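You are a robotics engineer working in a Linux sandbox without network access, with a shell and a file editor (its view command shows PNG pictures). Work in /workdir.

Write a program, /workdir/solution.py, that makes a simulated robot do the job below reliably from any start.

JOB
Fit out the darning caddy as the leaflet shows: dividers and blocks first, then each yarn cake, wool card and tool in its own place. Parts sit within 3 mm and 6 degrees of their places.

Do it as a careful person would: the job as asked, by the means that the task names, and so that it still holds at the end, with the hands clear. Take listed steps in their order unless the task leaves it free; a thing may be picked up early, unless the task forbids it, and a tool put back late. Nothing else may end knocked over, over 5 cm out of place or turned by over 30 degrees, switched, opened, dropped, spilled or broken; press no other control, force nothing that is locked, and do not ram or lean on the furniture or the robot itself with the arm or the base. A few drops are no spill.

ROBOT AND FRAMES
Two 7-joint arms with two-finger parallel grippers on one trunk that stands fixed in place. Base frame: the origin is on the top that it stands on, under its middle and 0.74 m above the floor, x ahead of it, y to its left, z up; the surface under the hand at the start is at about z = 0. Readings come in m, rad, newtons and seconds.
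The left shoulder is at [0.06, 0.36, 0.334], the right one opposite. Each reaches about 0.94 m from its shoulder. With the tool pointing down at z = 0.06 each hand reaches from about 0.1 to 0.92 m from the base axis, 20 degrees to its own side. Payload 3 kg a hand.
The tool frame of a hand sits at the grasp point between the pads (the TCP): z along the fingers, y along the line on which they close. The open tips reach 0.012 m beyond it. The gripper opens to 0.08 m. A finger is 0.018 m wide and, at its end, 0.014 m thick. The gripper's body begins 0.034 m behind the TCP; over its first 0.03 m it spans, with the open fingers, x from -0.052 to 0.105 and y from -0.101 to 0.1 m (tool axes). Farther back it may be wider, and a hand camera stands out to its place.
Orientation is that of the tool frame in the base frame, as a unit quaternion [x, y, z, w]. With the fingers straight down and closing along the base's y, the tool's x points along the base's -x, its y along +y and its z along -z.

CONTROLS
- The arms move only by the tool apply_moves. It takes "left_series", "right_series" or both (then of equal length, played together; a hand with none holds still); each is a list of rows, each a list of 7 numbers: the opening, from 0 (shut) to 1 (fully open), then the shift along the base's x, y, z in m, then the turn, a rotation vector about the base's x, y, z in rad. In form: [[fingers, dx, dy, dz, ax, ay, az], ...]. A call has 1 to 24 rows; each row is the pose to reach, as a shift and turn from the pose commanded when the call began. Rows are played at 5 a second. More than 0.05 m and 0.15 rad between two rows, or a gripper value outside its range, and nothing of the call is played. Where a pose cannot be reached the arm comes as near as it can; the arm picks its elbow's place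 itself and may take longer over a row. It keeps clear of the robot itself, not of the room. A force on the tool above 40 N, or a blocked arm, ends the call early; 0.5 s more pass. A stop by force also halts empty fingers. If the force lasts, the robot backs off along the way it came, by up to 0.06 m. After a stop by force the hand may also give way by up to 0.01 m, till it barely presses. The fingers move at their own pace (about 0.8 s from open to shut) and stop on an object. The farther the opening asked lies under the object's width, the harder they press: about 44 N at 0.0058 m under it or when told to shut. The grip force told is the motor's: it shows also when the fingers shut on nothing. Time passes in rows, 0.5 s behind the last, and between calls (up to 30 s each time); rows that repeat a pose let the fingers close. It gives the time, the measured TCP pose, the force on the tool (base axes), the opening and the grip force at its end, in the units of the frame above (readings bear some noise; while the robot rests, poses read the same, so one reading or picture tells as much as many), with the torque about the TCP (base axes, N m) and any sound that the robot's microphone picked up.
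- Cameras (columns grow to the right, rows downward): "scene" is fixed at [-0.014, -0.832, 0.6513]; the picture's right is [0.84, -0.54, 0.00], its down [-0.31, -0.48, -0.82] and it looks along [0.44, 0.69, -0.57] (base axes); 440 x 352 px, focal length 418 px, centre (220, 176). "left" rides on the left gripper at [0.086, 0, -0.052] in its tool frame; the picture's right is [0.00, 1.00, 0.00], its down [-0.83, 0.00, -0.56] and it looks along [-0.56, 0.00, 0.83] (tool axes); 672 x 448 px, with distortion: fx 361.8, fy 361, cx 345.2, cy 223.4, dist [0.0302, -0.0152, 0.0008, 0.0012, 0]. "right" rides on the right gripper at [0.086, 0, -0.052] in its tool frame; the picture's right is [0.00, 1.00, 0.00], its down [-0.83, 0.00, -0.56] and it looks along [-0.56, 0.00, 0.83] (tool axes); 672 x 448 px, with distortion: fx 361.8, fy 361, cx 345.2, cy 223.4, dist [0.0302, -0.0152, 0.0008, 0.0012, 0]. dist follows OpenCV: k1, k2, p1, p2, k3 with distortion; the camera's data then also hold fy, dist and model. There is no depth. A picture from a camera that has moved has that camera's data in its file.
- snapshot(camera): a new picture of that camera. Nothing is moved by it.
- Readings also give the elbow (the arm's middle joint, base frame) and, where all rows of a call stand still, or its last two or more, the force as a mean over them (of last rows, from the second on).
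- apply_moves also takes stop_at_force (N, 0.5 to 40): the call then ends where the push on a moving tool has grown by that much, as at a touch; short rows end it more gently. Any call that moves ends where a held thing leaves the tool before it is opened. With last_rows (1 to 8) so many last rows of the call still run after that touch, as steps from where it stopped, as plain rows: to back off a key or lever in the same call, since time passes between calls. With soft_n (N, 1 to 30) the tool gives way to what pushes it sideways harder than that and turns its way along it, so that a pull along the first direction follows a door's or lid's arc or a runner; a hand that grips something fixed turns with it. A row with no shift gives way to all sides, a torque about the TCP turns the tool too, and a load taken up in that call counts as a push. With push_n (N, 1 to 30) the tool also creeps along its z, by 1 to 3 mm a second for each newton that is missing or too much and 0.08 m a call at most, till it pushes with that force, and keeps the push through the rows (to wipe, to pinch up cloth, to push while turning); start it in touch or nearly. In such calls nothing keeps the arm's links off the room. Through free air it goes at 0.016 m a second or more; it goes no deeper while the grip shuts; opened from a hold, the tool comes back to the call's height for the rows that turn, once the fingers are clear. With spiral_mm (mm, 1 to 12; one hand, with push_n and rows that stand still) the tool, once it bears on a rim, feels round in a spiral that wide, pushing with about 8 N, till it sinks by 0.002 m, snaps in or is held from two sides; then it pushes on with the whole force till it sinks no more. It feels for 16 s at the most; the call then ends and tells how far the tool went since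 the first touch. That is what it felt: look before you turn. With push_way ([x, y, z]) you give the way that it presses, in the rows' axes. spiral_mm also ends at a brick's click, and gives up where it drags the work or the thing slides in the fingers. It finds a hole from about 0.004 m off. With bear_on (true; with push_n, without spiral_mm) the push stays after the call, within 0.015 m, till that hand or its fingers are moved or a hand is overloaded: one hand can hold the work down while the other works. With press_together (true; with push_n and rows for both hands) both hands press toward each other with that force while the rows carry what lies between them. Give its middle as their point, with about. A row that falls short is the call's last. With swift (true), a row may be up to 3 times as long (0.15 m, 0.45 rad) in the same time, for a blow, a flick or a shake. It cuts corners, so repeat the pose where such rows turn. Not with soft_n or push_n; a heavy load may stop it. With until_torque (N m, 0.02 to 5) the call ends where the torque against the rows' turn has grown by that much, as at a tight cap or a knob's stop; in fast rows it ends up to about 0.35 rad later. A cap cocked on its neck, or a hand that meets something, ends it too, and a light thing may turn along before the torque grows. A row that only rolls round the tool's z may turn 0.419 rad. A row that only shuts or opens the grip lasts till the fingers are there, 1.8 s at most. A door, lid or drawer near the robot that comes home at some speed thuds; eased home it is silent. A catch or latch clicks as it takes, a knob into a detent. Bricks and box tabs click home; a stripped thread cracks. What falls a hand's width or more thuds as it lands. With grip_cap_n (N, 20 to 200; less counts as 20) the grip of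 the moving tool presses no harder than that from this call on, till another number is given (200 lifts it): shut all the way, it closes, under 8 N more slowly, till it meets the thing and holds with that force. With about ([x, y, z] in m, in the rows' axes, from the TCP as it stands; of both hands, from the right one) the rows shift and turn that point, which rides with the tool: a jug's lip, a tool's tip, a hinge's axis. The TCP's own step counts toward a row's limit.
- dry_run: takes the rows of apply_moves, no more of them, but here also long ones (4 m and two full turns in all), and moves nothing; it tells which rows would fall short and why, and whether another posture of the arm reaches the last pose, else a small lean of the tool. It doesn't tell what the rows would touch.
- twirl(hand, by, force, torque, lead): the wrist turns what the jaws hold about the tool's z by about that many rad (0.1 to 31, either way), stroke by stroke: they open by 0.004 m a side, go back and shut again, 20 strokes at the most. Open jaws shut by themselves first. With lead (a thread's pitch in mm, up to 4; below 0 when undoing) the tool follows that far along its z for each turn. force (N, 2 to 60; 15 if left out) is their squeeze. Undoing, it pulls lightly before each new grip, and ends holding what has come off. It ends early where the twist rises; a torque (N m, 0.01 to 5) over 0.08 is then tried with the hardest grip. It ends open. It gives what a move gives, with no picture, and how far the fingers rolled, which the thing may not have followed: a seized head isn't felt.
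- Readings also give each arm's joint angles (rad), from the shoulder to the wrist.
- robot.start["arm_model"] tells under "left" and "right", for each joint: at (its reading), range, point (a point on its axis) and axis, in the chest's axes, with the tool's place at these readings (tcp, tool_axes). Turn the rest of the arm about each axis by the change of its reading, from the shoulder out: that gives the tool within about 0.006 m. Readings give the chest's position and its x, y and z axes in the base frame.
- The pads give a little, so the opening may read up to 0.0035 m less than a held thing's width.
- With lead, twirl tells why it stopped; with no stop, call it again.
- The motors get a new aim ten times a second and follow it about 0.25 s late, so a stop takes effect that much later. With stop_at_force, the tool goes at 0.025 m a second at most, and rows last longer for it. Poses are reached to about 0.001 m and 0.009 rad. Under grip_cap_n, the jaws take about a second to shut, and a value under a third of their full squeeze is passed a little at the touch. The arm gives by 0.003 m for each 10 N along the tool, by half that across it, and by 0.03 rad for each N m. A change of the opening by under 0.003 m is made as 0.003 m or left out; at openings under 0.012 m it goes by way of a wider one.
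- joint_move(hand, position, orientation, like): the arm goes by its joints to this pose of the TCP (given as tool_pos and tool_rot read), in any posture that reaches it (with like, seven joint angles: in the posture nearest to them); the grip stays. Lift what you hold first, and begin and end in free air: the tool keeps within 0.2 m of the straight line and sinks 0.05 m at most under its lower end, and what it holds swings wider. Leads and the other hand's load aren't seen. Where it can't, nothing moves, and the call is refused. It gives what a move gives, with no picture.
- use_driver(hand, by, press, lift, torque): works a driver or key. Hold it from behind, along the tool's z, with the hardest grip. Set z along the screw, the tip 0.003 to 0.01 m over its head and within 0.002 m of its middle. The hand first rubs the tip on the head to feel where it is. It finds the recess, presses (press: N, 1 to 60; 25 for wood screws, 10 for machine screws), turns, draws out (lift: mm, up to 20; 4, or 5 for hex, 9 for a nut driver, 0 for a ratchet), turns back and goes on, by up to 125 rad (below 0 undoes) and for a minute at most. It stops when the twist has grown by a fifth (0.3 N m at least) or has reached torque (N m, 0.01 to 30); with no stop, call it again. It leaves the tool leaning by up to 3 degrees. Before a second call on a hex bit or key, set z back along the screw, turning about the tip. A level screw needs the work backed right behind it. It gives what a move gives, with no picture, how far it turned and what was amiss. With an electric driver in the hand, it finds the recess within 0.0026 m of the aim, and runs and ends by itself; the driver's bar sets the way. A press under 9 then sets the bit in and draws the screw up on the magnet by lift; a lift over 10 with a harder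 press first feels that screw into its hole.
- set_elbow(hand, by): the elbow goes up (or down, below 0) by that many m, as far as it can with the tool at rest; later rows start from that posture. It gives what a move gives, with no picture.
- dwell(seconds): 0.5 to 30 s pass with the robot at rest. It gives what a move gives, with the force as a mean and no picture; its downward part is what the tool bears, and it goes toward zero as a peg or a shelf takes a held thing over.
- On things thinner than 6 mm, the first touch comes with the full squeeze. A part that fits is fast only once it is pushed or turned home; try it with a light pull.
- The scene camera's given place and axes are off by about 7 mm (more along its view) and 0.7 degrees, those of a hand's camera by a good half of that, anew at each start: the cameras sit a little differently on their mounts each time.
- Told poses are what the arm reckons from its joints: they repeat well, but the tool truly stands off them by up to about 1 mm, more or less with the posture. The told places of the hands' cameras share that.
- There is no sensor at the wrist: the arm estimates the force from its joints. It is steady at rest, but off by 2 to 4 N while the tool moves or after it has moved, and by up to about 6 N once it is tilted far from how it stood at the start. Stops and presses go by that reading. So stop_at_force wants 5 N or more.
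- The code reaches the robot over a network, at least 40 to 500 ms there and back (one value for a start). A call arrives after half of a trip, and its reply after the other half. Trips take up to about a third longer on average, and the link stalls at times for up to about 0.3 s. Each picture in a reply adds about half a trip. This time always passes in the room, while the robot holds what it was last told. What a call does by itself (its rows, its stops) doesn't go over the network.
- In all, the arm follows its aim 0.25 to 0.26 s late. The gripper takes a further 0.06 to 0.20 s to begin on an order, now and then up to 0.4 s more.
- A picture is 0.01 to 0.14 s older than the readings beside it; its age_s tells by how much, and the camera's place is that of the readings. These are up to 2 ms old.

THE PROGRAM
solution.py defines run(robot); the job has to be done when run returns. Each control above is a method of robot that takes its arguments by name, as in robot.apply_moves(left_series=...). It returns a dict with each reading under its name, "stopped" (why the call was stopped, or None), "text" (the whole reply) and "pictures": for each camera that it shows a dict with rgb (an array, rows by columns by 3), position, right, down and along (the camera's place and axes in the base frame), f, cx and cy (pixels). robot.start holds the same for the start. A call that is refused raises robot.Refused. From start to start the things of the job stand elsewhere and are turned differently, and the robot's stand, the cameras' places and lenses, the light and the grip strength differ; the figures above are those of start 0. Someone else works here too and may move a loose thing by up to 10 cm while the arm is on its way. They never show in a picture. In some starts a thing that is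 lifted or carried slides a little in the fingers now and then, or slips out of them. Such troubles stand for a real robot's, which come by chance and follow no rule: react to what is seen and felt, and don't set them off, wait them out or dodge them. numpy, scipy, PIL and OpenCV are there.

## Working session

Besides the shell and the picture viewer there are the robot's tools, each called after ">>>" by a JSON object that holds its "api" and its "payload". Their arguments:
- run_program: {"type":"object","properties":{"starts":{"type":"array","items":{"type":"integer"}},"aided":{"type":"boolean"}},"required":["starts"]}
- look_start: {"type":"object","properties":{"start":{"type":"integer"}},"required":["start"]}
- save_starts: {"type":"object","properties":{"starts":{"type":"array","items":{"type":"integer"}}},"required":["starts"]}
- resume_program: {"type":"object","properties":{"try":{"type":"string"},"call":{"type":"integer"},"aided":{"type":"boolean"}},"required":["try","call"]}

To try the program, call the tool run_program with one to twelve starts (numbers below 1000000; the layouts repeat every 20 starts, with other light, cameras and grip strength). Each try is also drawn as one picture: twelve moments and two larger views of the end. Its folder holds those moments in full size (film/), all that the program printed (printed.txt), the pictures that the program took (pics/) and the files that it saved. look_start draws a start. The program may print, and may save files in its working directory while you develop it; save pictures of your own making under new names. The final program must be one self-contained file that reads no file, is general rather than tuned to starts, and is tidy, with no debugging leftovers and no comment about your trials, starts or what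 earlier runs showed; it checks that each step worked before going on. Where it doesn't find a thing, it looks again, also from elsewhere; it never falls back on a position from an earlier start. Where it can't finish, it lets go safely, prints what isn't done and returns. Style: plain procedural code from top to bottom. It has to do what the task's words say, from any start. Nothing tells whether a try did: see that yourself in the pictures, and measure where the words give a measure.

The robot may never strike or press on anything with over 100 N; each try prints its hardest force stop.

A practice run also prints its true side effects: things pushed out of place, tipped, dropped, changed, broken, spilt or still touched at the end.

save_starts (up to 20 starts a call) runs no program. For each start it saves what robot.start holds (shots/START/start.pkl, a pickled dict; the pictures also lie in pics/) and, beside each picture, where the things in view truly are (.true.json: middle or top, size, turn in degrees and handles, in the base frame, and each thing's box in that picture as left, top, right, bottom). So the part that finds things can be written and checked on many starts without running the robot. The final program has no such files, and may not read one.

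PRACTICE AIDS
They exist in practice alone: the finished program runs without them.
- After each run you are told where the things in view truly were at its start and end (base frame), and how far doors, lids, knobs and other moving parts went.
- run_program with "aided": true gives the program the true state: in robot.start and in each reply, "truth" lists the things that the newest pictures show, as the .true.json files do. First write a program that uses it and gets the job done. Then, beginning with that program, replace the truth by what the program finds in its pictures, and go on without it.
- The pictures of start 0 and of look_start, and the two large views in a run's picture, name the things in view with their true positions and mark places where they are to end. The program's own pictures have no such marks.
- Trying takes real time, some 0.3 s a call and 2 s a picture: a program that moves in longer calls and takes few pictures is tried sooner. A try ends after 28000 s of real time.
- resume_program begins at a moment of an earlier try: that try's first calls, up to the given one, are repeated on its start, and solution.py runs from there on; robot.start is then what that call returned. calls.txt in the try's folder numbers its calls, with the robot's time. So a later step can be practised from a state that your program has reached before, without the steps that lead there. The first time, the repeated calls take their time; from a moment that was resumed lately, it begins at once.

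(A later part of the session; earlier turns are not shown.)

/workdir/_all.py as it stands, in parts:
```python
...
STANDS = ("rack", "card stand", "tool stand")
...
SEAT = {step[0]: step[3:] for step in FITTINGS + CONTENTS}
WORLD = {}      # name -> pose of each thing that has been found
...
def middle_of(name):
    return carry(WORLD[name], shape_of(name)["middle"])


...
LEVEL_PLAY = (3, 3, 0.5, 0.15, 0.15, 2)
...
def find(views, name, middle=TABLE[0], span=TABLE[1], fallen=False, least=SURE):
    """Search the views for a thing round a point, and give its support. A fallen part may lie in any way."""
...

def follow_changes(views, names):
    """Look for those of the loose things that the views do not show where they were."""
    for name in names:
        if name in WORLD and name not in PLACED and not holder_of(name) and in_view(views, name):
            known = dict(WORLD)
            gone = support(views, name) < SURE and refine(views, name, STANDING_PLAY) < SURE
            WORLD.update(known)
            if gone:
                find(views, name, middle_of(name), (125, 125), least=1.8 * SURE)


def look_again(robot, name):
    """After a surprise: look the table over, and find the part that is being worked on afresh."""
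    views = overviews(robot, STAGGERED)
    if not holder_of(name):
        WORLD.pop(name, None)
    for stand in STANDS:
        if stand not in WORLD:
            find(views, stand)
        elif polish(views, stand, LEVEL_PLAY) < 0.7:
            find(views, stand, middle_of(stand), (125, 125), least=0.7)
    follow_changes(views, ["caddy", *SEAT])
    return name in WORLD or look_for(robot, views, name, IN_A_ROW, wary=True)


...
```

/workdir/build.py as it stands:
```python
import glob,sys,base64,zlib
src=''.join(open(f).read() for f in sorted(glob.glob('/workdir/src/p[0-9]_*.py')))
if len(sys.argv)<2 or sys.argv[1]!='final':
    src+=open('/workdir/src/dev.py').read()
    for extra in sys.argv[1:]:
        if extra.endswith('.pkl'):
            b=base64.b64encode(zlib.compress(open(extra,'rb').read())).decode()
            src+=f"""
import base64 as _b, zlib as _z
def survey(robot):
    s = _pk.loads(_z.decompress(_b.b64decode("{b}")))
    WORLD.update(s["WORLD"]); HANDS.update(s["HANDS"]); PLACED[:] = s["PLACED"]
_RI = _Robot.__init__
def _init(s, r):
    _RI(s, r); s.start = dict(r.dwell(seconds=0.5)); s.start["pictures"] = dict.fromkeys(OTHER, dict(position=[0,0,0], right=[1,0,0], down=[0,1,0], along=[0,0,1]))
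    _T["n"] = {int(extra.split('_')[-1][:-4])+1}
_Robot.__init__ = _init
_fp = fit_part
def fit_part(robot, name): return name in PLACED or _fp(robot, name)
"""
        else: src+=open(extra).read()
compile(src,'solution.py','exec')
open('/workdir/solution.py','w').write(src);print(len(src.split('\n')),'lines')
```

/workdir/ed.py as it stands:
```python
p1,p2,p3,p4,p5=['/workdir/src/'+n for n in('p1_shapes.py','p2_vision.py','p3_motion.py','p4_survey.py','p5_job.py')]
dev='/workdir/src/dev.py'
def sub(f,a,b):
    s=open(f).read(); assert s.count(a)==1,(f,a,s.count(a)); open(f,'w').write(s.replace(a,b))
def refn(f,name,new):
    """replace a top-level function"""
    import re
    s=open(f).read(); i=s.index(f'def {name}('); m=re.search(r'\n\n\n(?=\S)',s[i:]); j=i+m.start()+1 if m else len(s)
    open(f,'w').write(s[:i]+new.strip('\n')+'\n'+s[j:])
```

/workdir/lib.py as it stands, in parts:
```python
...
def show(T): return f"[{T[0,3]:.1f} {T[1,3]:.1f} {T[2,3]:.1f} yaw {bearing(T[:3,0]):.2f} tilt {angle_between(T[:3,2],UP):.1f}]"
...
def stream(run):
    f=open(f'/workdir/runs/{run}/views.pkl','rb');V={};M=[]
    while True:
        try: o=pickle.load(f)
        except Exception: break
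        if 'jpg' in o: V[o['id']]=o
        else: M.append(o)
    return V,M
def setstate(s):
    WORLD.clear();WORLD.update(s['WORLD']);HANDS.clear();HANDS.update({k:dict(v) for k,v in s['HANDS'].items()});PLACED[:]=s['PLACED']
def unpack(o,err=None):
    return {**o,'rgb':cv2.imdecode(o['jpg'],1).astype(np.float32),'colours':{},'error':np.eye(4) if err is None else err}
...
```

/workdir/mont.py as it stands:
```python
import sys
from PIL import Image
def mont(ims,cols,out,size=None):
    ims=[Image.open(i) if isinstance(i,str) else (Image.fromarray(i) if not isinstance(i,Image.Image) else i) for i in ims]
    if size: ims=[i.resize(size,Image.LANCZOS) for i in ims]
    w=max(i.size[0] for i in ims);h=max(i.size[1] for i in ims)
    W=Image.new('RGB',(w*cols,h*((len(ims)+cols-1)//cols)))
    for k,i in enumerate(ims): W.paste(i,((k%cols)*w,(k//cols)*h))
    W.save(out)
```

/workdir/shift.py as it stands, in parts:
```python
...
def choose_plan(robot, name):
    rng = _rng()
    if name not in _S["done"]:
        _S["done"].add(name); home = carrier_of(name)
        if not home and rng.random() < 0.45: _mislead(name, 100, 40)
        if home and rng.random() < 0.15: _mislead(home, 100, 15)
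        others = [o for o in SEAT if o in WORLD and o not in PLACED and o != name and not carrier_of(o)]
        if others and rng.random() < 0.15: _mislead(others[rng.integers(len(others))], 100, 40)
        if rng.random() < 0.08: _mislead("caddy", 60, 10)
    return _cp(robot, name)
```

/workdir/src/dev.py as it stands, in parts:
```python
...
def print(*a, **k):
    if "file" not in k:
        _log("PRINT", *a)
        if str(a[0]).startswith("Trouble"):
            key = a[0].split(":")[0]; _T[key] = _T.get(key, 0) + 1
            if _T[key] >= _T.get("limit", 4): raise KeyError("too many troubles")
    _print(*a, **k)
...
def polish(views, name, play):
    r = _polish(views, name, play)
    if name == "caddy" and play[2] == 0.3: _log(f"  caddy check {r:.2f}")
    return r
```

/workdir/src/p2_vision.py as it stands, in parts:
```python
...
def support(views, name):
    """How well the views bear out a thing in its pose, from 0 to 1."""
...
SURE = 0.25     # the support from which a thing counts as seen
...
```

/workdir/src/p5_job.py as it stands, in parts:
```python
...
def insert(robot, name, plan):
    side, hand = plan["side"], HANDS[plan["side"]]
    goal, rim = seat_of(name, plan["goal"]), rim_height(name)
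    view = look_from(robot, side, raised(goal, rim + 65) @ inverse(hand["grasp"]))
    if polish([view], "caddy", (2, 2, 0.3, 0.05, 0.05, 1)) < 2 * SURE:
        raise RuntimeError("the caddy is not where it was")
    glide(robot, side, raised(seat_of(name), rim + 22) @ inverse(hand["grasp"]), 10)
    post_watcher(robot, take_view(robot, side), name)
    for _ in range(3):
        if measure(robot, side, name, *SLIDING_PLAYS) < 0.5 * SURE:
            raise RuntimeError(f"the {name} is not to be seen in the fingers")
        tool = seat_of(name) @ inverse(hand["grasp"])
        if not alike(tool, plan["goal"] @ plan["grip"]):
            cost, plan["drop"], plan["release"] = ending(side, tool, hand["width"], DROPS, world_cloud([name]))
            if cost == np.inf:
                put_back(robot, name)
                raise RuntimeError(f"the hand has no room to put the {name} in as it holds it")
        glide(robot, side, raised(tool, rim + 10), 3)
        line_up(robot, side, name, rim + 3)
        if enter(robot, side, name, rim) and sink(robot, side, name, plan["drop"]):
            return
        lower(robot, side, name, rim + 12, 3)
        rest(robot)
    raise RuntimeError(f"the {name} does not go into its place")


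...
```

```bash
cd /workdir && python3 - <<'EOF'
from ed import *
sub(p4, '''def follow_changes(views, names):''', '''def track(views, name, play):
    """Measure the caddy or a stand afresh, and search round it if it matches badly; gives its support."""
    score, known = polish(views, name, play), dict(WORLD)
    if score < 0.75 and find(views, name, middle_of(name), (125, 125)):
        elsewhere = polish(views, name, play)
        if elsewhere > max(score + 0.08, 0.6):
            return elsewhere
        WORLD.update(known)
    return score


def follow_changes(views, names):''')
sub(p4, '''    for stand in STANDS:
        if stand not in WORLD:
            find(views, stand)
        elif polish(views, stand, LEVEL_PLAY) < 0.7:
            find(views, stand, middle_of(stand), (125, 125), least=0.7)
    follow_changes(views, ["caddy", *SEAT])
''', '''    for holder in ("caddy", *STANDS):
        if holder in WORLD:
            track(views, holder, LEVEL_PLAY)
        else:
            find(views, holder)
    follow_changes(views, SEAT)
''')
sub(p5, '''    if polish([view], "caddy", (2, 2, 0.3, 0.05, 0.05, 1)) < 2 * SURE:''', '''    if track([view], "caddy", (2, 2, 0.3, 0.05, 0.05, 1)) < 1.8 * SURE:''')
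EOF
cat > t8.py <<'EOF'
from lib import *
import re
for run in sorted(glob.glob('runs/029_*')):
    run=run[5:]
    calls=[(int(m.group(1)),float(m.group(2))) for m in re.finditer(r'\[(\d+) \d+s\]   caddy check ([\d.]+)',open(f'runs/{run}/trace.txt').read())]
    calls=[c for c in calls if c[1]<0.75][:3]
    if not calls: continue
    V,M=stream(run)
    true=next(m for m in M if m['tag']=='survey')['WORLD']['caddy']
    for c,s in calls:
        o=next(v for v in V.values() if v['call']==c)
        setstate(o['before']); v=unpack(o); t=time.process_time()
        b=WORLD['caddy'].copy()
        r=track([v],'caddy',(2,2,0.3,0.05,0.05,1))
        print(run,c,s,'->',round(r,2),'before',show(b),'now',show(WORLD['caddy']),'true',show(true),f'{time.process_time()-t:.1f}s',flush=True)
EOF
python3 t8.py
```

```text
029_start104 149 0.25 -> 0.87 before [341.9 12.4 9.3 yaw -8.16 tilt 0.2] now [352.8 20.5 9.3 yaw 0.08 tilt 0.1] true [354.5 20.3 9.2 yaw 0.05 tilt 0.0] 1.4s
029_start104 170 0.26 -> 0.86 before [342.3 14.2 9.3 yaw -7.01 tilt 0.2] now [352.7 20.6 9.0 yaw 0.07 tilt 0.1] true [354.5 20.3 9.2 yaw 0.05 tilt 0.0] 1.4s
029_start104 191 0.27 -> 0.88 before [342.9 14.2 9.3 yaw -6.85 tilt 0.2] now [353.0 20.8 8.8 yaw 0.07 tilt 0.1] true [354.5 20.3 9.2 yaw 0.05 tilt 0.0] 1.3s
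029_start109 420 0.74 -> 0.74 before [353.4 20.9 9.6 yaw 0.06 tilt 0.2] now [355.9 20.7 8.9 yaw -0.01 tilt 0.2] true [354.8 21.0 9.1 yaw 0.06 tilt 0.1] 1.9s
029_start109 610 0.71 -> 0.7 before [353.4 21.0 9.0 yaw 0.13 tilt 0.2] now [353.4 21.2 9.1 yaw 0.18 tilt 0.3] true [354.8 21.0 9.1 yaw 0.06 tilt 0.1] 1.5s
029_start109 850 0.6 -> 0.58 before [353.9 20.4 8.7 yaw 0.01 tilt 0.1] now [355.9 20.5 8.8 yaw 0.07 tilt 0.1] true [354.8 21.0 9.1 yaw 0.06 tilt 0.1] 2.5s
029_start110 638 0.28 -> 0.31 before [359.0 98.5 8.5 yaw -4.18 tilt 0.0] now [354.2 90.9 8.2 yaw -0.03 tilt 0.0] true [355.5 70.1 9.0 yaw -0.07 tilt 0.0] 2.2s
029_start110 660 0.32 -> 0.86 before [354.3 98.7 8.4 yaw -0.04 tilt 0.0] now [354.3 69.9 8.8 yaw -0.04 tilt 0.2] true [355.5 70.1 9.0 yaw -0.07 tilt 0.0] 1.8s
029_start110 723 0.32 -> 0.87 before [354.3 98.7 8.4 yaw -0.04 tilt 0.0] now [354.0 70.0 8.7 yaw -0.02 tilt 0.2] true [355.5 70.1 9.0 yaw -0.07 tilt 0.0] 1.7s
029_start113 192 0.22 -> 0.87 before [338.5 2.0 8.9 yaw -5.30 tilt 0.0] now [355.6 20.2 9.0 yaw -0.06 tilt 0.1] true [354.6 19.9 9.0 yaw -0.05 tilt 0.0] 1.6s
029_start113 211 0.44 -> 0.85 before [346.3 2.7 8.9 yaw -3.63 tilt 0.0] now [355.3 20.1 8.9 yaw -0.10 tilt 0.1] true [354.6 19.9 9.0 yaw -0.05 tilt 0.0] 1.4s
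029_start113 229 0.45 -> 0.87 before [355.3 -0.6 8.9 yaw -0.12 tilt 0.0] now [355.2 20.0 9.1 yaw -0.05 tilt 0.1] true [354.6 19.9 9.0 yaw -0.05 tilt 0.0] 1.4s
029_start115 363 0.18 -> 0.83 before [305.7 -40.6 9.1 yaw -1.87 tilt 0.2] now [354.4 -30.2 9.0 yaw -0.00 tilt 0.1] true [355.3 -29.8 9.0 yaw 0.07 tilt 0.1] 1.8s
029_start115 581 0.72 -> 0.72 before [355.9 -29.7 9.2 yaw 0.09 tilt 0.2] now [355.9 -29.7 9.2 yaw 0.09 tilt 0.2] true [355.3 -29.8 9.0 yaw 0.07 tilt 0.1] 1.6s
029_start115 658 0.61 -> 0.61 before [356.1 -29.8 9.1 yaw 0.10 tilt 0.2] now [356.2 -29.9 9.1 yaw 0.17 tilt 0.2] true [355.3 -29.8 9.0 yaw 0.07 tilt 0.1] 1.4s
029_start117 213 0.57 -> 0.88 before [320.5 116.5 9.1 yaw -6.59 tilt 0.2] now [305.4 119.9 9.0 yaw -0.03 tilt 0.1] true [304.4 119.6 9.1 yaw -0.07 tilt 0.0] 1.9s
029_start117 345 0.61 -> 0.88 before [315.7 119.6 9.1 yaw 0.01 tilt 0.3] now [305.6 119.4 9.1 yaw -0.02 tilt 0.0] true [304.4 119.6 9.1 yaw -0.07 tilt 0.0] 1.3s
029_start117 450 0.6 -> 0.89 before [315.8 119.6 9.2 yaw 0.00 tilt 0.3] now [305.9 119.6 9.0 yaw -0.05 tilt 0.1] true [304.4 119.6 9.1 yaw -0.07 tilt 0.0] 1.3s
029_start119 507 0.24 -> 0.86 before [320.6 -30.6 9.2 yaw 5.37 tilt 0.0] now [305.2 -30.1 9.0 yaw -0.17 tilt 0.0] true [303.9 -29.3 9.0 yaw 0.02 tilt 0.0] 2.5s
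029_start119 528 0.53 -> 0.87 before [317.5 -31.7 9.1 yaw 2.30 tilt 0.1] now [305.1 -30.1 9.1 yaw -0.15 tilt 0.0] true [303.9 -29.3 9.0 yaw 0.02 tilt 0.0] 1.6s
029_start128 594 0.7 -> 0.71 before [354.5 70.2 8.8 yaw -0.02 tilt 0.1] now [355.0 68.4 8.8 yaw -0.01 tilt 0.1] true [354.9 69.6 9.1 yaw -0.04 tilt 0.0] 2.0s
029_start128 632 0.7 -> 0.68 before [355.2 68.5 8.7 yaw 0.01 tilt 0.2] now [355.2 68.7 8.8 yaw 0.06 tilt 0.2] true [354.9 69.6 9.1 yaw -0.04 tilt 0.0] 1.7s
029_start128 711 0.7 -> 0.69 before [355.0 68.7 9.2 yaw 0.07 tilt 0.2] now [355.0 68.7 9.2 yaw 0.07 tilt 0.2] true [354.9 69.6 9.1 yaw -0.04 tilt 0.0] 1.7s
```

```bash
cd /workdir && grep -h -B4 -A3 "other arm" runs/029_*/trace.txt | cut -c1-330 | head -70
```

```text
[62 153s]   still long divider True [378.6 310.3 12.5 yaw -90.0 tilt 0.4] v14 s=0.87
[66 163s]   took op 3.7
[66 163s]   rim 30
[69 169s]   caddy check 0.83
[72 172s]   reply dry_run right hand would fall short: row 21, 22, 23, 24 (row 21: the arm would meet the other arm; short by 0.011 m and 1.222 rad; another posture of the arm reaches the last pose)
[73 172s]   reply dry_run right hand would fall short: row 23, 24 (row 23: the arm would meet the other arm; short by 0.011 m and 1.257 rad; another posture of the arm reaches the last pose)
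[77 183s]   watcher [486.0, -110.0, 240.0] [60.0, -0.0, -25.0]
[79 183s]   grasp v17 s=0.83 moved [-0.6, 0.6, 1.1] [0.0, 0.0, 0.1]
[79 183s]   meas v17 s=0.83 dx=-0.32 dy=[-0.08, 0.74] z=[52.3, 52.7] tilt=0.1 F=[-1.2, -0.5, -1.8] lag=[-0.1, -0.1, -0.5] op=3.7 cad=[356.0, 20.9, 8.6],0.05 gr=[0.2, -0.6, 41.3]
--
[449 966s]   still red cake True [465.6 191.6 8.8 yaw 178.8 tilt 0.1] v126 s=0.54
[453 975s]   took op 47.6
[453 975s]   rim 25
[456 981s]   caddy check 0.80
[459 984s]   reply dry_run right hand would fall short: row 21, 22, 23, 24 (row 21: the arm would meet the other arm; short by 0.009 m and 1.134 rad; another posture of the arm reaches the last pose)
[463 994s]   watcher [424.0, -170.0, 202.0] [32.0, 0.0, -25.0]
[465 994s]   grasp v129 s=0.56 moved [-0.9, 0.6, -0.9] [-0.3, 0.0, 0.1]
[465 994s]   meas v129 s=0.55 dx=-0.81 dy=[0.43, 0.43] z=[45.9, 45.9] tilt=0.2 F=[-1.3, 0.1, 0.0] lag=[-0.2, 0.2, -0.2] op=47.6 cad=[356.3, 20.8, 8.6],-0.08 gr=[0.8, -0.7, 45.4]
--
[603 1290s]   still green card True [475.1 -233.0 12.0 yaw -91.1 tilt 5.0] v171 s=0.73
[607 1300s]   took op 2.3
[607 1300s]   rim 20
[610 1306s]   caddy check 0.71
[613 1309s]   reply dry_run left hand would fall short: row 21, 22, 23, 24 (row 21: the arm would meet the other arm; short by 0.008 m and 1.1 rad; another posture of the arm reaches the last pose)
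[614 1309s]   reply dry_run left hand would fall short: row 20, 21, 22, 23, 24 (row 20: the arm would meet the other arm; short by 0.008 m and 1.082 rad; another posture of the arm reaches the last pose)
[615 1309s]   reply dry_run left hand would fall short: row 23, 24 (row 23: the arm would meet the other arm; short by 0.008 m and 1.082 rad; another posture of the arm reaches the last pose)
[619 1320s]   watcher [500.0, 174.0, 260.0] [-82.0, -0.0, -25.0]
[621 1320s]   grasp v174 s=0.64 moved [0.5, -1.6, 2.8] [-1.0, -0.2, -0.1]
[621 1320s]   meas v174 s=0.64 dx=1.58 dy=[-1.58, -1.95] z=[44.6, 44.8] tilt=1.2 F=[3.0, -0.8, -0.3] lag=[-0.1, -0.7, -0.1] op=2.3 cad=[353.5, 21.0, 9.2],0.12 gr=[-0.3, 0.5, 61.3]
--
[843 1765s]   still needle case True [346.1 -196.9 14.6 yaw -0.5 tilt 1.2] v247 s=0.33
[847 1774s]   took op 15.2
[847 1774s]   rim 26
[850 1779s]   caddy check 0.60
[853 1783s]   reply dry_run right hand would fall short: row 23, 24 (row 23: the arm would meet the other arm; short by 0.01 m and 1.222 rad; another posture of the arm reaches the last pose)
[854 1783s]   reply dry_run right hand would fall short: row 21, 22, 23, 24 (row 21: the arm would meet the other arm; short by 0.009 m and 1.204 rad; another posture of the arm reaches the last pose)
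[858 1795s]   watcher [498.0, -119.0, 256.0] [76.0, -0.0, -25.0]
[860 1795s]   grasp v250 s=0.69 moved [-1.0, -1.7, -2.2] [-0.3, 0.4, -0.0]
[860 1795s]   meas v250 s=0.71 dx=-1.66 dy=[-0.48, -0.48] z=[46.0, 46.0] tilt=0.8 F=[-1.1, 0.2, 0.3] lag=[-0.1, 0.4, 0.0] op=15.2 cad=[356.2, 20.6, 8.6],0.03 gr=[0.5, 1.3, 67.2]
--
[353 710s] PLAN drilled block [507.1 -5.7 9.0 yaw -88.3 tilt 0.1] right cost 1.0 open 78.0 rel 68.0 drop 0 final True grip [0.0, 0.0, 44.0] pitch 0 take [570.0, 38.0, 53.0, 8.0, 0.0, -0.0] leave [454.0, 55.0, 61.0, 80.0, 0.0, -0.0]
[356 714s]   still drilled block False [507.1 -5.7 9.0 yaw -88.3 tilt 0.1] v94 s=0.11
[356 714s] PRINT Trouble with the drilled block: the drilled block is not where it was.
[386 771s]   find drilled block True [512.0 11.1 9.1 yaw -120.6 tilt 0.0] 0.93 v 95 8
[387 771s]   reply dry_run left hand would fall short: row 22, 23, 24 (row 22: the arm would meet the other arm; short by 0.022 m and 0.017 rad; no clear posture reaches the last pose from here; it does with the tool turned by [-0.367, 0.367, 0.07] rad about the base axes)
[388 771s]   reply dry_run left hand would fall short: row 22, 23, 24 (row 22: the arm would meet the other arm; short by 0.033 m and 0.017 rad; no clear posture reaches the last pose from here; it does with the tool turned by [-0.262, 0.454, 0.07] rad about the base axes)
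[389 771s]   reply dry_run left hand would fall short: row 22, 23, 24 (row 22: the arm would meet the other arm; short by 0.022 m and 0.0 rad; no clear posture reaches the last pose from here; it does with the tool turned by [-0.14, 0.506, 0.0] rad about the base axes)
[404 809s]   find drilled block True [511.7 11.2 9.1 yaw -120.7 tilt 0.0] 0.96 v 103 3
[404 809s] NOTE confirm drilled block True [512.0, 11.0, 31.0] tilt 0 
[404 809s] NOTE again drilled block True [512.0, 11.0, 31.0] tilt 0 
--
[409 831s]   still drilled block True [511.7 11.1 9.1 yaw -120.8 tilt 0.1] v106 s=0.91
[413 839s]   took op 54.1
[413 839s]   rim 48
[417 848s]   caddy check 0.89
[420 850s]   reply dry_run right hand would fall short: row 21, 22, 23, 24 (row 21: the arm would meet the other arm; short by 0.01 m and 1.257 rad; another posture of the arm reaches the last pose)
[421 850s]   reply dry_run right hand would fall short: row 23, 24 (row 23: the arm would meet the other arm; short by 0.021 m and 2.391 rad; another posture of the arm reaches the last pose)
[422 850s]   reply dry_run right hand would fall short: row 20, 21, 22, 23, 24 (row 20: the arm would meet the other arm; short by 0.01 m and 1.169 rad; another posture of the arm reaches the last pose)
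[423 850s]   reply dry_run right hand would fall short: row 21, 22, 23, 24 (row 21: the arm would meet the other arm; short by 0.01 m and 1.222 rad; another posture of the arm reaches the last pose)
[424 850s]   reply dry_run right hand would fall short: row 23, 24 (row 23: the arm would meet the other arm; short by 0.01 m and 1.239 rad; another posture of the arm reaches the last pose)
[428 862s]   watcher [485.0, -83.0, 248.0] [72.0, 0.0, -25.0]
[430 862s]   grasp v109 s=0.88 moved [-0.6, 0.3, 0.4] [0.1, -0.2, -0.1]
[430 862s]   meas v109 s=0.88 dx=-0.47 dy=[0.82, 0.9] z=[71.0, 70.8] tilt=0.2 F=[-0.9, -0.4, -0.8] lag=[-0.1, 0.5, -0.0] op=54.1 cad=[354.3, 70.2, 8.5],-0.07 gr=[0.6, -0.2, 43.7]
--
[574 1165s] NOTE mislead caddy [4.0, 28.0, 0.0, 0.0, 0.0, -4.0]
[576 1165s] PLAN yellow cake [457.6 350.2 9.0 yaw 34.2 tilt 0.1] left cost 1.0 open 73.0 rel 63.0 drop 0 final True grip [0.0, 0.0, 44.5] pitch 0 take [398.0, -1.0, 53.0, -2.0, -0.0, 0.0] leave [392.0, -31.0, 61.0, -70.0, 0.0, 0.0]
[579 1194s]   still yellow cake False [457.6 350.2 9.0 yaw 34.2 tilt 0.1] v153 s=0.03
[579 1194s] PRINT Trouble with the yellow cake: the yellow cake is not where it was.
[590 1215s]   reply apply_moves left hand out of reach, approached as far as the arm can: row 7 (row 7: the arm would meet the other arm; short by 0.023 m and 0.0 rad)
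[590 1215s] NOTE both [[-0.1, -0.1, 0.7], [0.7, 0.0, -0.2]]
```

```bash
cd /workdir && grep -H -B3 -A4 "apply_moves.*other arm" runs/02[789]_*/trace.txt | cut -c1-300 | head -60
```

```text
runs/029_start110/trace.txt-[576 1165s] PLAN yellow cake [457.6 350.2 9.0 yaw 34.2 tilt 0.1] left cost 1.0 open 73.0 rel 63.0 drop 0 final True grip [0.0, 0.0, 44.5] pitch 0 take [398.0, -1.0, 53.0, -2.0, -0.0, 0.0] leave [392.0, -31.0, 61.0, -70.0, 0.0, 0.0]
runs/029_start110/trace.txt-[579 1194s]   still yellow cake False [457.6 350.2 9.0 yaw 34.2 tilt 0.1] v153 s=0.03
runs/029_start110/trace.txt-[579 1194s] PRINT Trouble with the yellow cake: the yellow cake is not where it was.
runs/029_start110/trace.txt:[590 1215s]   reply apply_moves left hand out of reach, approached as far as the arm can: row 7 (row 7: the arm would meet the other arm; short by 0.023 m and 0.0 rad)
runs/029_start110/trace.txt-[590 1215s] NOTE both [[-0.1, -0.1, 0.7], [0.7, 0.0, -0.2]]
runs/029_start110/trace.txt-[594 1229s]   joints [[-0.7, -0.5, -0.0], [-0.4, -0.5, -0.4]]
runs/029_start110/trace.txt-[612 1265s]   find yellow cake True [446.5 331.1 8.9 yaw -0.2 tilt 0.1] 0.87 v 154 8
runs/029_start110/trace.txt-[624 1291s]   find yellow cake True [446.5 331.1 8.9 yaw -91.3 tilt 0.1] 0.92 v 162 3
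--
runs/029_start119/trace.txt-[553 1112s]   sunk True 0 1.2 F [-3.3, -0.7, 2.2]
runs/029_start119/trace.txt-[559 1118s]   meas v146 s=0.69 dx=-3.87 dy=[-0.09, -0.09] z=[-0.3, -0.2] tilt=0.5 F=[0.0, -0.5, 0.5] lag=[-0.8, 1.1, -0.1] op=52.6 cad=[314.7, -30.2, 9.0],0.33
runs/029_start119/trace.txt-[559 1118s] PRINT Trouble with the red cake: neither hand can take the red cake as it lies.
runs/029_start119/trace.txt:[561 1137s]   reply apply_moves left hand out of reach, approached as far as the arm can: row 2 (row 2: the arm would meet the other arm; short by 0.017 m and 0.017 rad)
runs/029_start119/trace.txt-[561 1137s] NOTE both [[0.8, 0.2, 0.2], [0.3, 0.1, 0.0]]
runs/029_start119/trace.txt-[566 1154s]   joints [[-0.4, -0.5, -0.3], [-0.6, -0.5, -0.1]]
runs/029_start119/trace.txt-[592 1198s]   find red cake True [343.0 -90.2 15.8 yaw -166.1 tilt 1.1] 0.60 v 148 8
runs/029_start119/trace.txt-[604 1221s]   find red cake True [320.8 -78.2 24.5 yaw -4.1 tilt 40.9] 0.57 v 156 3
```

```bash
cd /workdir && sed -i 's/rng.random() < 0.08: _mislead("caddy"/rng.random() < 0.2: _mislead("caddy"/; s/rng.random() < 0.45: _mislead(name/rng.random() < 0.25: _mislead(name/' shift.py && python3 build.py shift.py
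```

```text
2135 lines
```

>>> {"api": "run_program", "payload": {"starts": [104,110,113,117,119,115], "aided": true}}

```text
start 104: the program ran to its end; ended at 2407 s after 1318 calls; force stops 0; side effects: none; picture: runs/030_start104/film.png
truly, at the start (base frame, m): long divider middle [0.378, 0.31, 0.039], turned -90.0 degrees; short divider middle [0.34, 0.31, 0.038], turned -90.0 degrees; short divider middle [0.302, 0.31, 0.038], turned -90.0 degrees; yarn cake middle [0.509, 0.271, 0.033], turned -16.0 degrees; yarn cake middle [0.418, 0.454, 0.033], turned -9.0 degrees; yarn cake middle [0.492, -0.087, 0.033], turned -153.0 degrees; slotted block middle [0.5, 0.07, 0.031], turned -90.0 degrees; drilled block middle [0.471, -0.008, 0.031], turned -179.0 degrees; small darning mushroom middle [0.345, -0.412, 0.051], turned 167.0 degrees; darning wool card middle [0.474, -0.301, 0.044], turned -90.0 degrees; darning wool card middle [0.474, -0.169, 0.044], turned -90.0 degrees; darning wool card middle [0.474, -0.235, 0.044], turned -90.0 degrees; short loom pick middle [0.345, -0.286, 0.058], turned -90.0 degrees; short crochet hook middle [0.345, -0.154, 0.058], turned -90.0 degrees; latch hook middle [0.345, -0.242, 0.058], turned -90.0 degrees; needle case middle [0.345, -0.198, 0.05], turned -90.0 degrees
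truly, at the end (base frame, m): long divider middle [0.355, 0.02, 0.043], turned -90.0 degrees; short divider middle [0.355, -0.01, 0.042], turned 0.0 degrees; short divider middle [0.354, 0.05, 0.042], turned 180.0 degrees; yarn cake middle [0.387, 0.079, 0.041], turned -107.0 degrees; yarn cake middle [0.387, 0.02, 0.041], turned -117.0 degrees; yarn cake middle [0.388, -0.041, 0.041], turned -48.0 degrees; slotted block middle [0.322, 0.08, 0.039], turned -90.0 degrees; drilled block middle [0.323, -0.04, 0.039], turned -92.0 degrees; small darning mushroom middle [0.323, 0.019, 0.059], turned -33.0 degrees; darning wool card middle [0.302, 0.079, 0.072], turned -90.0 degrees; darning wool card middle [0.322, 0.081, 0.072], turned -89.0 degrees; darning wool card middle [0.343, 0.081, 0.072], turned -89.0 degrees; short loom pick middle [0.337, -0.054, 0.08], turned -90.0 degrees; short crochet hook middle [0.309, -0.027, 0.08], turned -91.0 degrees; latch hook middle [0.309, -0.052, 0.08], turned -94.0 degrees; needle case middle [0.337, -0.028, 0.072], turned -90.0 degrees
Trouble with the slotted block: the slotted block is not where it was.
Trouble with the teal cake: the teal cake does not go into its place.
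Trouble with the teal cake: the teal cake does not go into its place.
Trouble with the teal cake: the teal cake does not go into its place.
Trouble with the mushroom: the mushroom is not where it was.
Trouble with the mushroom: the mushroom is not where it was.
Trouble with the crochet hook: the crochet hook is not where it was.
Trouble with the needle case: the needle case is not where it was.
All parts are in their places.

start 110: the program ran to its end; ended at 1488 s after 773 calls; force stops 0; side effects: none; picture: runs/030_start110/film.png
truly, at the start (base frame, m): long divider middle [0.378, 0.36, 0.039], turned -90.0 degrees; short divider middle [0.34, 0.36, 0.038], turned -90.0 degrees; short divider middle [0.302, 0.36, 0.038], turned -90.0 degrees; yarn cake middle [0.447, 0.331, 0.033], turned 25.0 degrees; yarn cake middle [0.507, 0.475, 0.033], turned 94.0 degrees; yarn cake middle [0.476, 0.217, 0.033], turned 165.0 degrees; slotted block middle [0.494, 0.137, 0.031], turned -25.0 degrees; drilled block middle [0.512, 0.011, 0.031], turned 149.0 degrees; small darning mushroom middle [0.348, -0.369, 0.051], turned -14.0 degrees; darning wool card middle [0.473, -0.251, 0.044], turned -90.0 degrees; darning wool card middle [0.473, -0.119, 0.044], turned -90.0 degrees; darning wool card middle [0.473, -0.185, 0.044], turned -90.0 degrees; short loom pick middle [0.345, -0.236, 0.058], turned -90.0 degrees; short crochet hook middle [0.345, -0.104, 0.058], turned -90.0 degrees; latch hook middle [0.345, -0.192, 0.058], turned -90.0 degrees; needle case middle [0.345, -0.148, 0.05], turned -90.0 degrees
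truly, at the end (base frame, m): long divider middle [0.355, 0.07, 0.043], turned -90.0 degrees; short divider middle [0.355, 0.041, 0.042], turned -180.0 degrees; short divider middle [0.355, 0.1, 0.042], turned 180.0 degrees; yarn cake middle [0.387, 0.13, 0.041], turned -73.0 degrees; yarn cake middle [0.386, 0.071, 0.041], turned 115.0 degrees; yarn cake middle [0.387, 0.01, 0.041], turned -174.0 degrees; slotted block middle [0.324, 0.131, 0.039], turned -90.0 degrees; drilled block middle [0.323, 0.011, 0.039], turned -90.0 degrees; small darning mushroom middle [0.323, 0.07, 0.059], turned 151.0 degrees; darning wool card middle [0.303, 0.13, 0.072], turned -90.0 degrees; darning wool card middle [0.325, 0.131, 0.072], turned -90.0 degrees; darning wool card middle [0.344, 0.132, 0.072], turned -90.0 degrees; short loom pick middle [0.337, -0.002, 0.08], turned -90.0 degrees; short crochet hook middle [0.309, 0.025, 0.08], turned -90.0 degrees; latch hook middle [0.308, -0.002, 0.08], turned -91.0 degrees; needle case middle [0.337, 0.025, 0.072], turned -90.0 degrees
Trouble with the yellow cake: the yellow cake is not where it was.
All parts are in their places.

start 113: the program ran to its end; ended at 1852 s after 948 calls; force stops 0; side effects: none; picture: runs/030_start113/film.png
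truly, at the start (base frame, m): long divider middle [0.378, 0.31, 0.039], turned -90.0 degrees; short divider middle [0.34, 0.31, 0.038], turned -90.0 degrees; short divider middle [0.302, 0.31, 0.038], turned -90.0 degrees; yarn cake middle [0.508, 0.278, 0.033], turned 150.0 degrees; yarn cake middle [0.5, 0.384, 0.033], turned 38.0 degrees; yarn cake middle [0.494, 0.195, 0.033], turned 59.0 degrees; slotted block middle [0.488, 0.106, 0.031], turned -32.0 degrees; drilled block middle [0.509, -0.055, 0.031], turned 76.0 degrees; small darning mushroom middle [0.443, -0.42, 0.051], turned -26.0 degrees; darning wool card middle [0.473, -0.301, 0.044], turned -90.0 degrees; darning wool card middle [0.473, -0.169, 0.044], turned -90.0 degrees; darning wool card middle [0.473, -0.235, 0.044], turned -90.0 degrees; short loom pick middle [0.345, -0.286, 0.058], turned -90.0 degrees; short crochet hook middle [0.345, -0.154, 0.058], turned -90.0 degrees; latch hook middle [0.345, -0.242, 0.058], turned -90.0 degrees; needle case middle [0.345, -0.198, 0.05], turned -90.0 degrees
truly, at the end (base frame, m): long divider middle [0.355, 0.02, 0.043], turned 90.0 degrees; short divider middle [0.355, -0.01, 0.042], turned 0.0 degrees; short divider middle [0.355, 0.05, 0.042], turned -180.0 degrees; yarn cake middle [0.387, 0.08, 0.041], turned 68.0 degrees; yarn cake middle [0.387, 0.021, 0.041], turned 68.0 degrees; yarn cake middle [0.387, -0.04, 0.041], turned 89.0 degrees; slotted block middle [0.324, 0.08, 0.039], turned -90.0 degrees; drilled block middle [0.324, -0.039, 0.039], turned -90.0 degrees; small darning mushroom middle [0.324, 0.02, 0.059], turned 119.0 degrees; darning wool card middle [0.304, 0.081, 0.072], turned -90.0 degrees; darning wool card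 middle [0.325, 0.081, 0.072], turned -90.0 degrees; darning wool card middle [0.344, 0.081, 0.072], turned -90.0 degrees; short loom pick middle [0.338, -0.053, 0.08], turned -90.0 degrees; short crochet hook middle [0.31, -0.027, 0.08], turned -90.0 degrees; latch hook middle [0.31, -0.052, 0.08], turned -90.0 degrees; needle case middle [0.338, -0.027, 0.072], turned -90.0 degrees
Trouble with the long divider: the long divider is not where it was.
Trouble with the yellow cake: the yellow cake is not where it was.
Trouble with the mushroom: the mushroom is not where it was.
Trouble with the blue card: the caddy is not where it was.
Trouble with the latch hook: the latch hook is not where it was.
All parts are in their places.

start 117: the program ran to its end; ended at 1441 s after 785 calls; force stops 0; side effects: none; picture: runs/030_start117/film.png
truly, at the start (base frame, m): long divider middle [0.328, 0.41, 0.039], turned -90.0 degrees; short divider middle [0.29, 0.41, 0.038], turned -90.0 degrees; short divider middle [0.252, 0.41, 0.038], turned -90.0 degrees; yarn cake middle [0.42, 0.377, 0.033], turned -105.0 degrees; yarn cake middle [0.507, 0.488, 0.033], turned -45.0 degrees; yarn cake middle [0.392, 0.26, 0.033], turned -80.0 degrees; slotted block middle [0.472, 0.2, 0.031], turned -101.0 degrees; drilled block middle [0.448, 0.02, 0.031], turned -138.0 degrees; small darning mushroom middle [0.492, -0.194, 0.051], turned 174.0 degrees; darning wool card middle [0.423, -0.201, 0.044], turned -90.0 degrees; darning wool card middle [0.423, -0.069, 0.044], turned -90.0 degrees; darning wool card middle [0.423, -0.135, 0.044], turned -90.0 degrees; short loom pick middle [0.295, -0.186, 0.058], turned -90.0 degrees; short crochet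 hook middle [0.295, -0.054, 0.058], turned -90.0 degrees; latch hook middle [0.295, -0.142, 0.058], turned -90.0 degrees; needle case middle [0.295, -0.098, 0.05], turned -90.0 degrees
truly, at the end (base frame, m): long divider middle [0.305, 0.12, 0.043], turned -90.0 degrees; short divider middle [0.305, 0.15, 0.042], turned -180.0 degrees; short divider middle [0.306, 0.09, 0.042], turned -180.0 degrees; yarn cake middle [0.337, 0.18, 0.041], turned 158.0 degrees; yarn cake middle [0.337, 0.12, 0.041], turned -30.0 degrees; yarn cake middle [0.337, 0.06, 0.041], turned -57.0 degrees; slotted block middle [0.273, 0.18, 0.039], turned -89.0 degrees; drilled block middle [0.273, 0.06, 0.039], turned -90.0 degrees; small darning mushroom middle [0.274, 0.121, 0.059], turned 105.0 degrees; darning wool card middle [0.255, 0.181, 0.072], turned -90.0 degrees; darning wool card middle [0.274, 0.18, 0.072], turned -89.0 degrees; darning wool card middle [0.293, 0.181, 0.072], turned -89.0 degrees; short loom pick middle [0.286, 0.047, 0.08], turned -90.0 degrees; short crochet hook middle [0.258, 0.074, 0.08], turned -91.0 degrees; latch hook middle [0.259, 0.047, 0.08], turned -90.0 degrees; needle case middle [0.287, 0.073, 0.072], turned -90.0 degrees
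Trouble with the teal cake: the teal cake is not where it was.
All parts are in their places.

start 119: the program ran to its end; ended at 2144 s after 1129 calls; force stops 0; side effects: none; picture: runs/030_start119/film.png
truly, at the start (base frame, m): long divider middle [0.328, 0.26, 0.039], turned -90.0 degrees; short divider middle [0.29, 0.26, 0.038], turned -90.0 degrees; short divider middle [0.252, 0.26, 0.038], turned -90.0 degrees; yarn cake middle [0.416, 0.309, 0.033], turned 119.0 degrees; yarn cake middle [0.455, 0.41, 0.033], turned 119.0 degrees; yarn cake middle [0.449, 0.116, 0.033], turned 135.0 degrees; slotted block middle [0.438, 0.028, 0.031], turned -70.0 degrees; drilled block middle [0.476, -0.136, 0.031], turned -88.0 degrees; small darning mushroom middle [0.385, -0.479, 0.051], turned 36.0 degrees; darning wool card middle [0.423, -0.351, 0.044], turned -90.0 degrees; darning wool card middle [0.423, -0.219, 0.044], turned -90.0 degrees; darning wool card middle [0.423, -0.285, 0.044], turned -90.0 degrees; short loom pick middle [0.295, -0.336, 0.058], turned -90.0 degrees; short crochet hook middle [0.295, -0.204, 0.058], turned -90.0 degrees; latch hook middle [0.295, -0.292, 0.058], turned -90.0 degrees; needle case middle [0.295, -0.248, 0.05], turned -90.0 degrees
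truly, at the end (base frame, m): long divider middle [0.306, -0.03, 0.043], turned -90.0 degrees; short divider middle [0.306, 0.001, 0.042], turned 180.0 degrees; short divider middle [0.306, -0.06, 0.042], turned -180.0 degrees; yarn cake middle [0.338, 0.032, 0.041], turned 29.0 degrees; yarn cake middle [0.336, -0.03, 0.041], turned -9.0 degrees; yarn cake middle [0.336, -0.09, 0.041], turned 179.0 degrees; slotted block middle [0.272, 0.031, 0.039], turned -90.0 degrees; drilled block middle [0.273, -0.09, 0.039], turned -90.0 degrees; small darning mushroom middle [0.273, -0.029, 0.059], turned 37.0 degrees; darning wool card middle [0.252, 0.031, 0.072], turned -90.0 degrees; darning wool card middle [0.273, 0.032, 0.072], turned -90.0 degrees; darning wool card middle [0.293, 0.032, 0.072], turned -90.0 degrees; short loom pick middle [0.288, -0.103, 0.08], turned -90.0 degrees; short crochet hook middle [0.26, -0.077, 0.08], turned -88.0 degrees; latch hook middle [0.259, -0.103, 0.08], turned -89.0 degrees; needle case middle [0.287, -0.078, 0.072], turned -90.0 degrees
Trouble with the long divider: the long divider is not where it was.
Trouble with the drilled block: the drilled block is not where it was.
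Trouble with the red cake: the red cake is not where it was.
Trouble with the pink card: the pink card is not where it was.
Trouble with the blue card: the blue card is not where it was.
Trouble with the blue card: the blue card does not go into its place.
All parts are in their places.

start 115: the program ran to its end; ended at 2068 s after 887 calls; force stops 0; side effects: none; picture: runs/030_start115/film.png
truly, at the start (base frame, m): yarn cake middle [0.545, 0.353, 0.033], turned -23.0 degrees; yarn cake middle [0.479, 0.235, 0.033], turned -23.0 degrees; yarn cake middle [0.446, 0.123, 0.033], turned -161.0 degrees; slotted block middle [0.506, -0.004, 0.031], turned 81.0 degrees; drilled block middle [0.5, -0.08, 0.031], turned -90.0 degrees; small darning mushroom middle [0.48, -0.434, 0.051], turned -154.0 degrees; darning wool card middle [0.474, -0.351, 0.044], turned -90.0 degrees; darning wool card middle [0.474, -0.219, 0.044], turned -90.0 degrees; darning wool card middle [0.474, -0.285, 0.044], turned -90.0 degrees; short loom pick middle [0.345, -0.336, 0.058], turned -90.0 degrees; short crochet hook middle [0.345, -0.204, 0.058], turned -90.0 degrees; latch hook middle [0.345, -0.292, 0.058], turned -90.0 degrees; needle case middle [0.345, -0.248, 0.05], turned -90.0 degrees; card stand middle [0.475, -0.285, 0.021], turned -90.0 degrees; caddy leaflet middle [0.679, -0.133, 0.133], turned -90.0 degrees; tool stand middle [0.345, -0.27, 0.023], turned -90.0 degrees
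truly, at the end (base frame, m): long divider middle [0.355, -0.03, 0.043], turned -90.0 degrees; short divider middle [0.355, -0.06, 0.042], turned 180.0 degrees; short divider middle [0.355, 0.0, 0.042], turned 180.0 degrees; yarn cake middle [0.388, 0.031, 0.041], turned -120.0 degrees; yarn cake middle [0.388, -0.03, 0.041], turned -136.0 degrees; yarn cake middle [0.387, -0.089, 0.041], turned -124.0 degrees; slotted block middle [0.323, 0.03, 0.039], turned 90.0 degrees; drilled block middle [0.324, -0.089, 0.039], turned -90.0 degrees; small darning mushroom middle [0.323, -0.03, 0.059], turned -12.0 degrees; darning wool card middle [0.305, 0.03, 0.072], turned -90.0 degrees; darning wool card middle [0.322, 0.03, 0.072], turned -90.0 degrees; darning wool card middle [0.341, 0.03, 0.072], turned -90.0 degrees; short loom pick middle [0.338, -0.102, 0.08], turned -90.0 degrees; short crochet hook middle [0.31, -0.076, 0.08], turned -90.0 degrees; latch hook middle [0.31, -0.101, 0.08], turned -90.0 degrees; needle case middle [0.337, -0.077, 0.072], turned -90.0 degrees
Trouble with the green card: the green card is not where it was.
Trouble with the crochet hook: the crochet hook is not where it was.
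Trouble with the needle case: the needle case is not where it was.
All parts are in their places.
```

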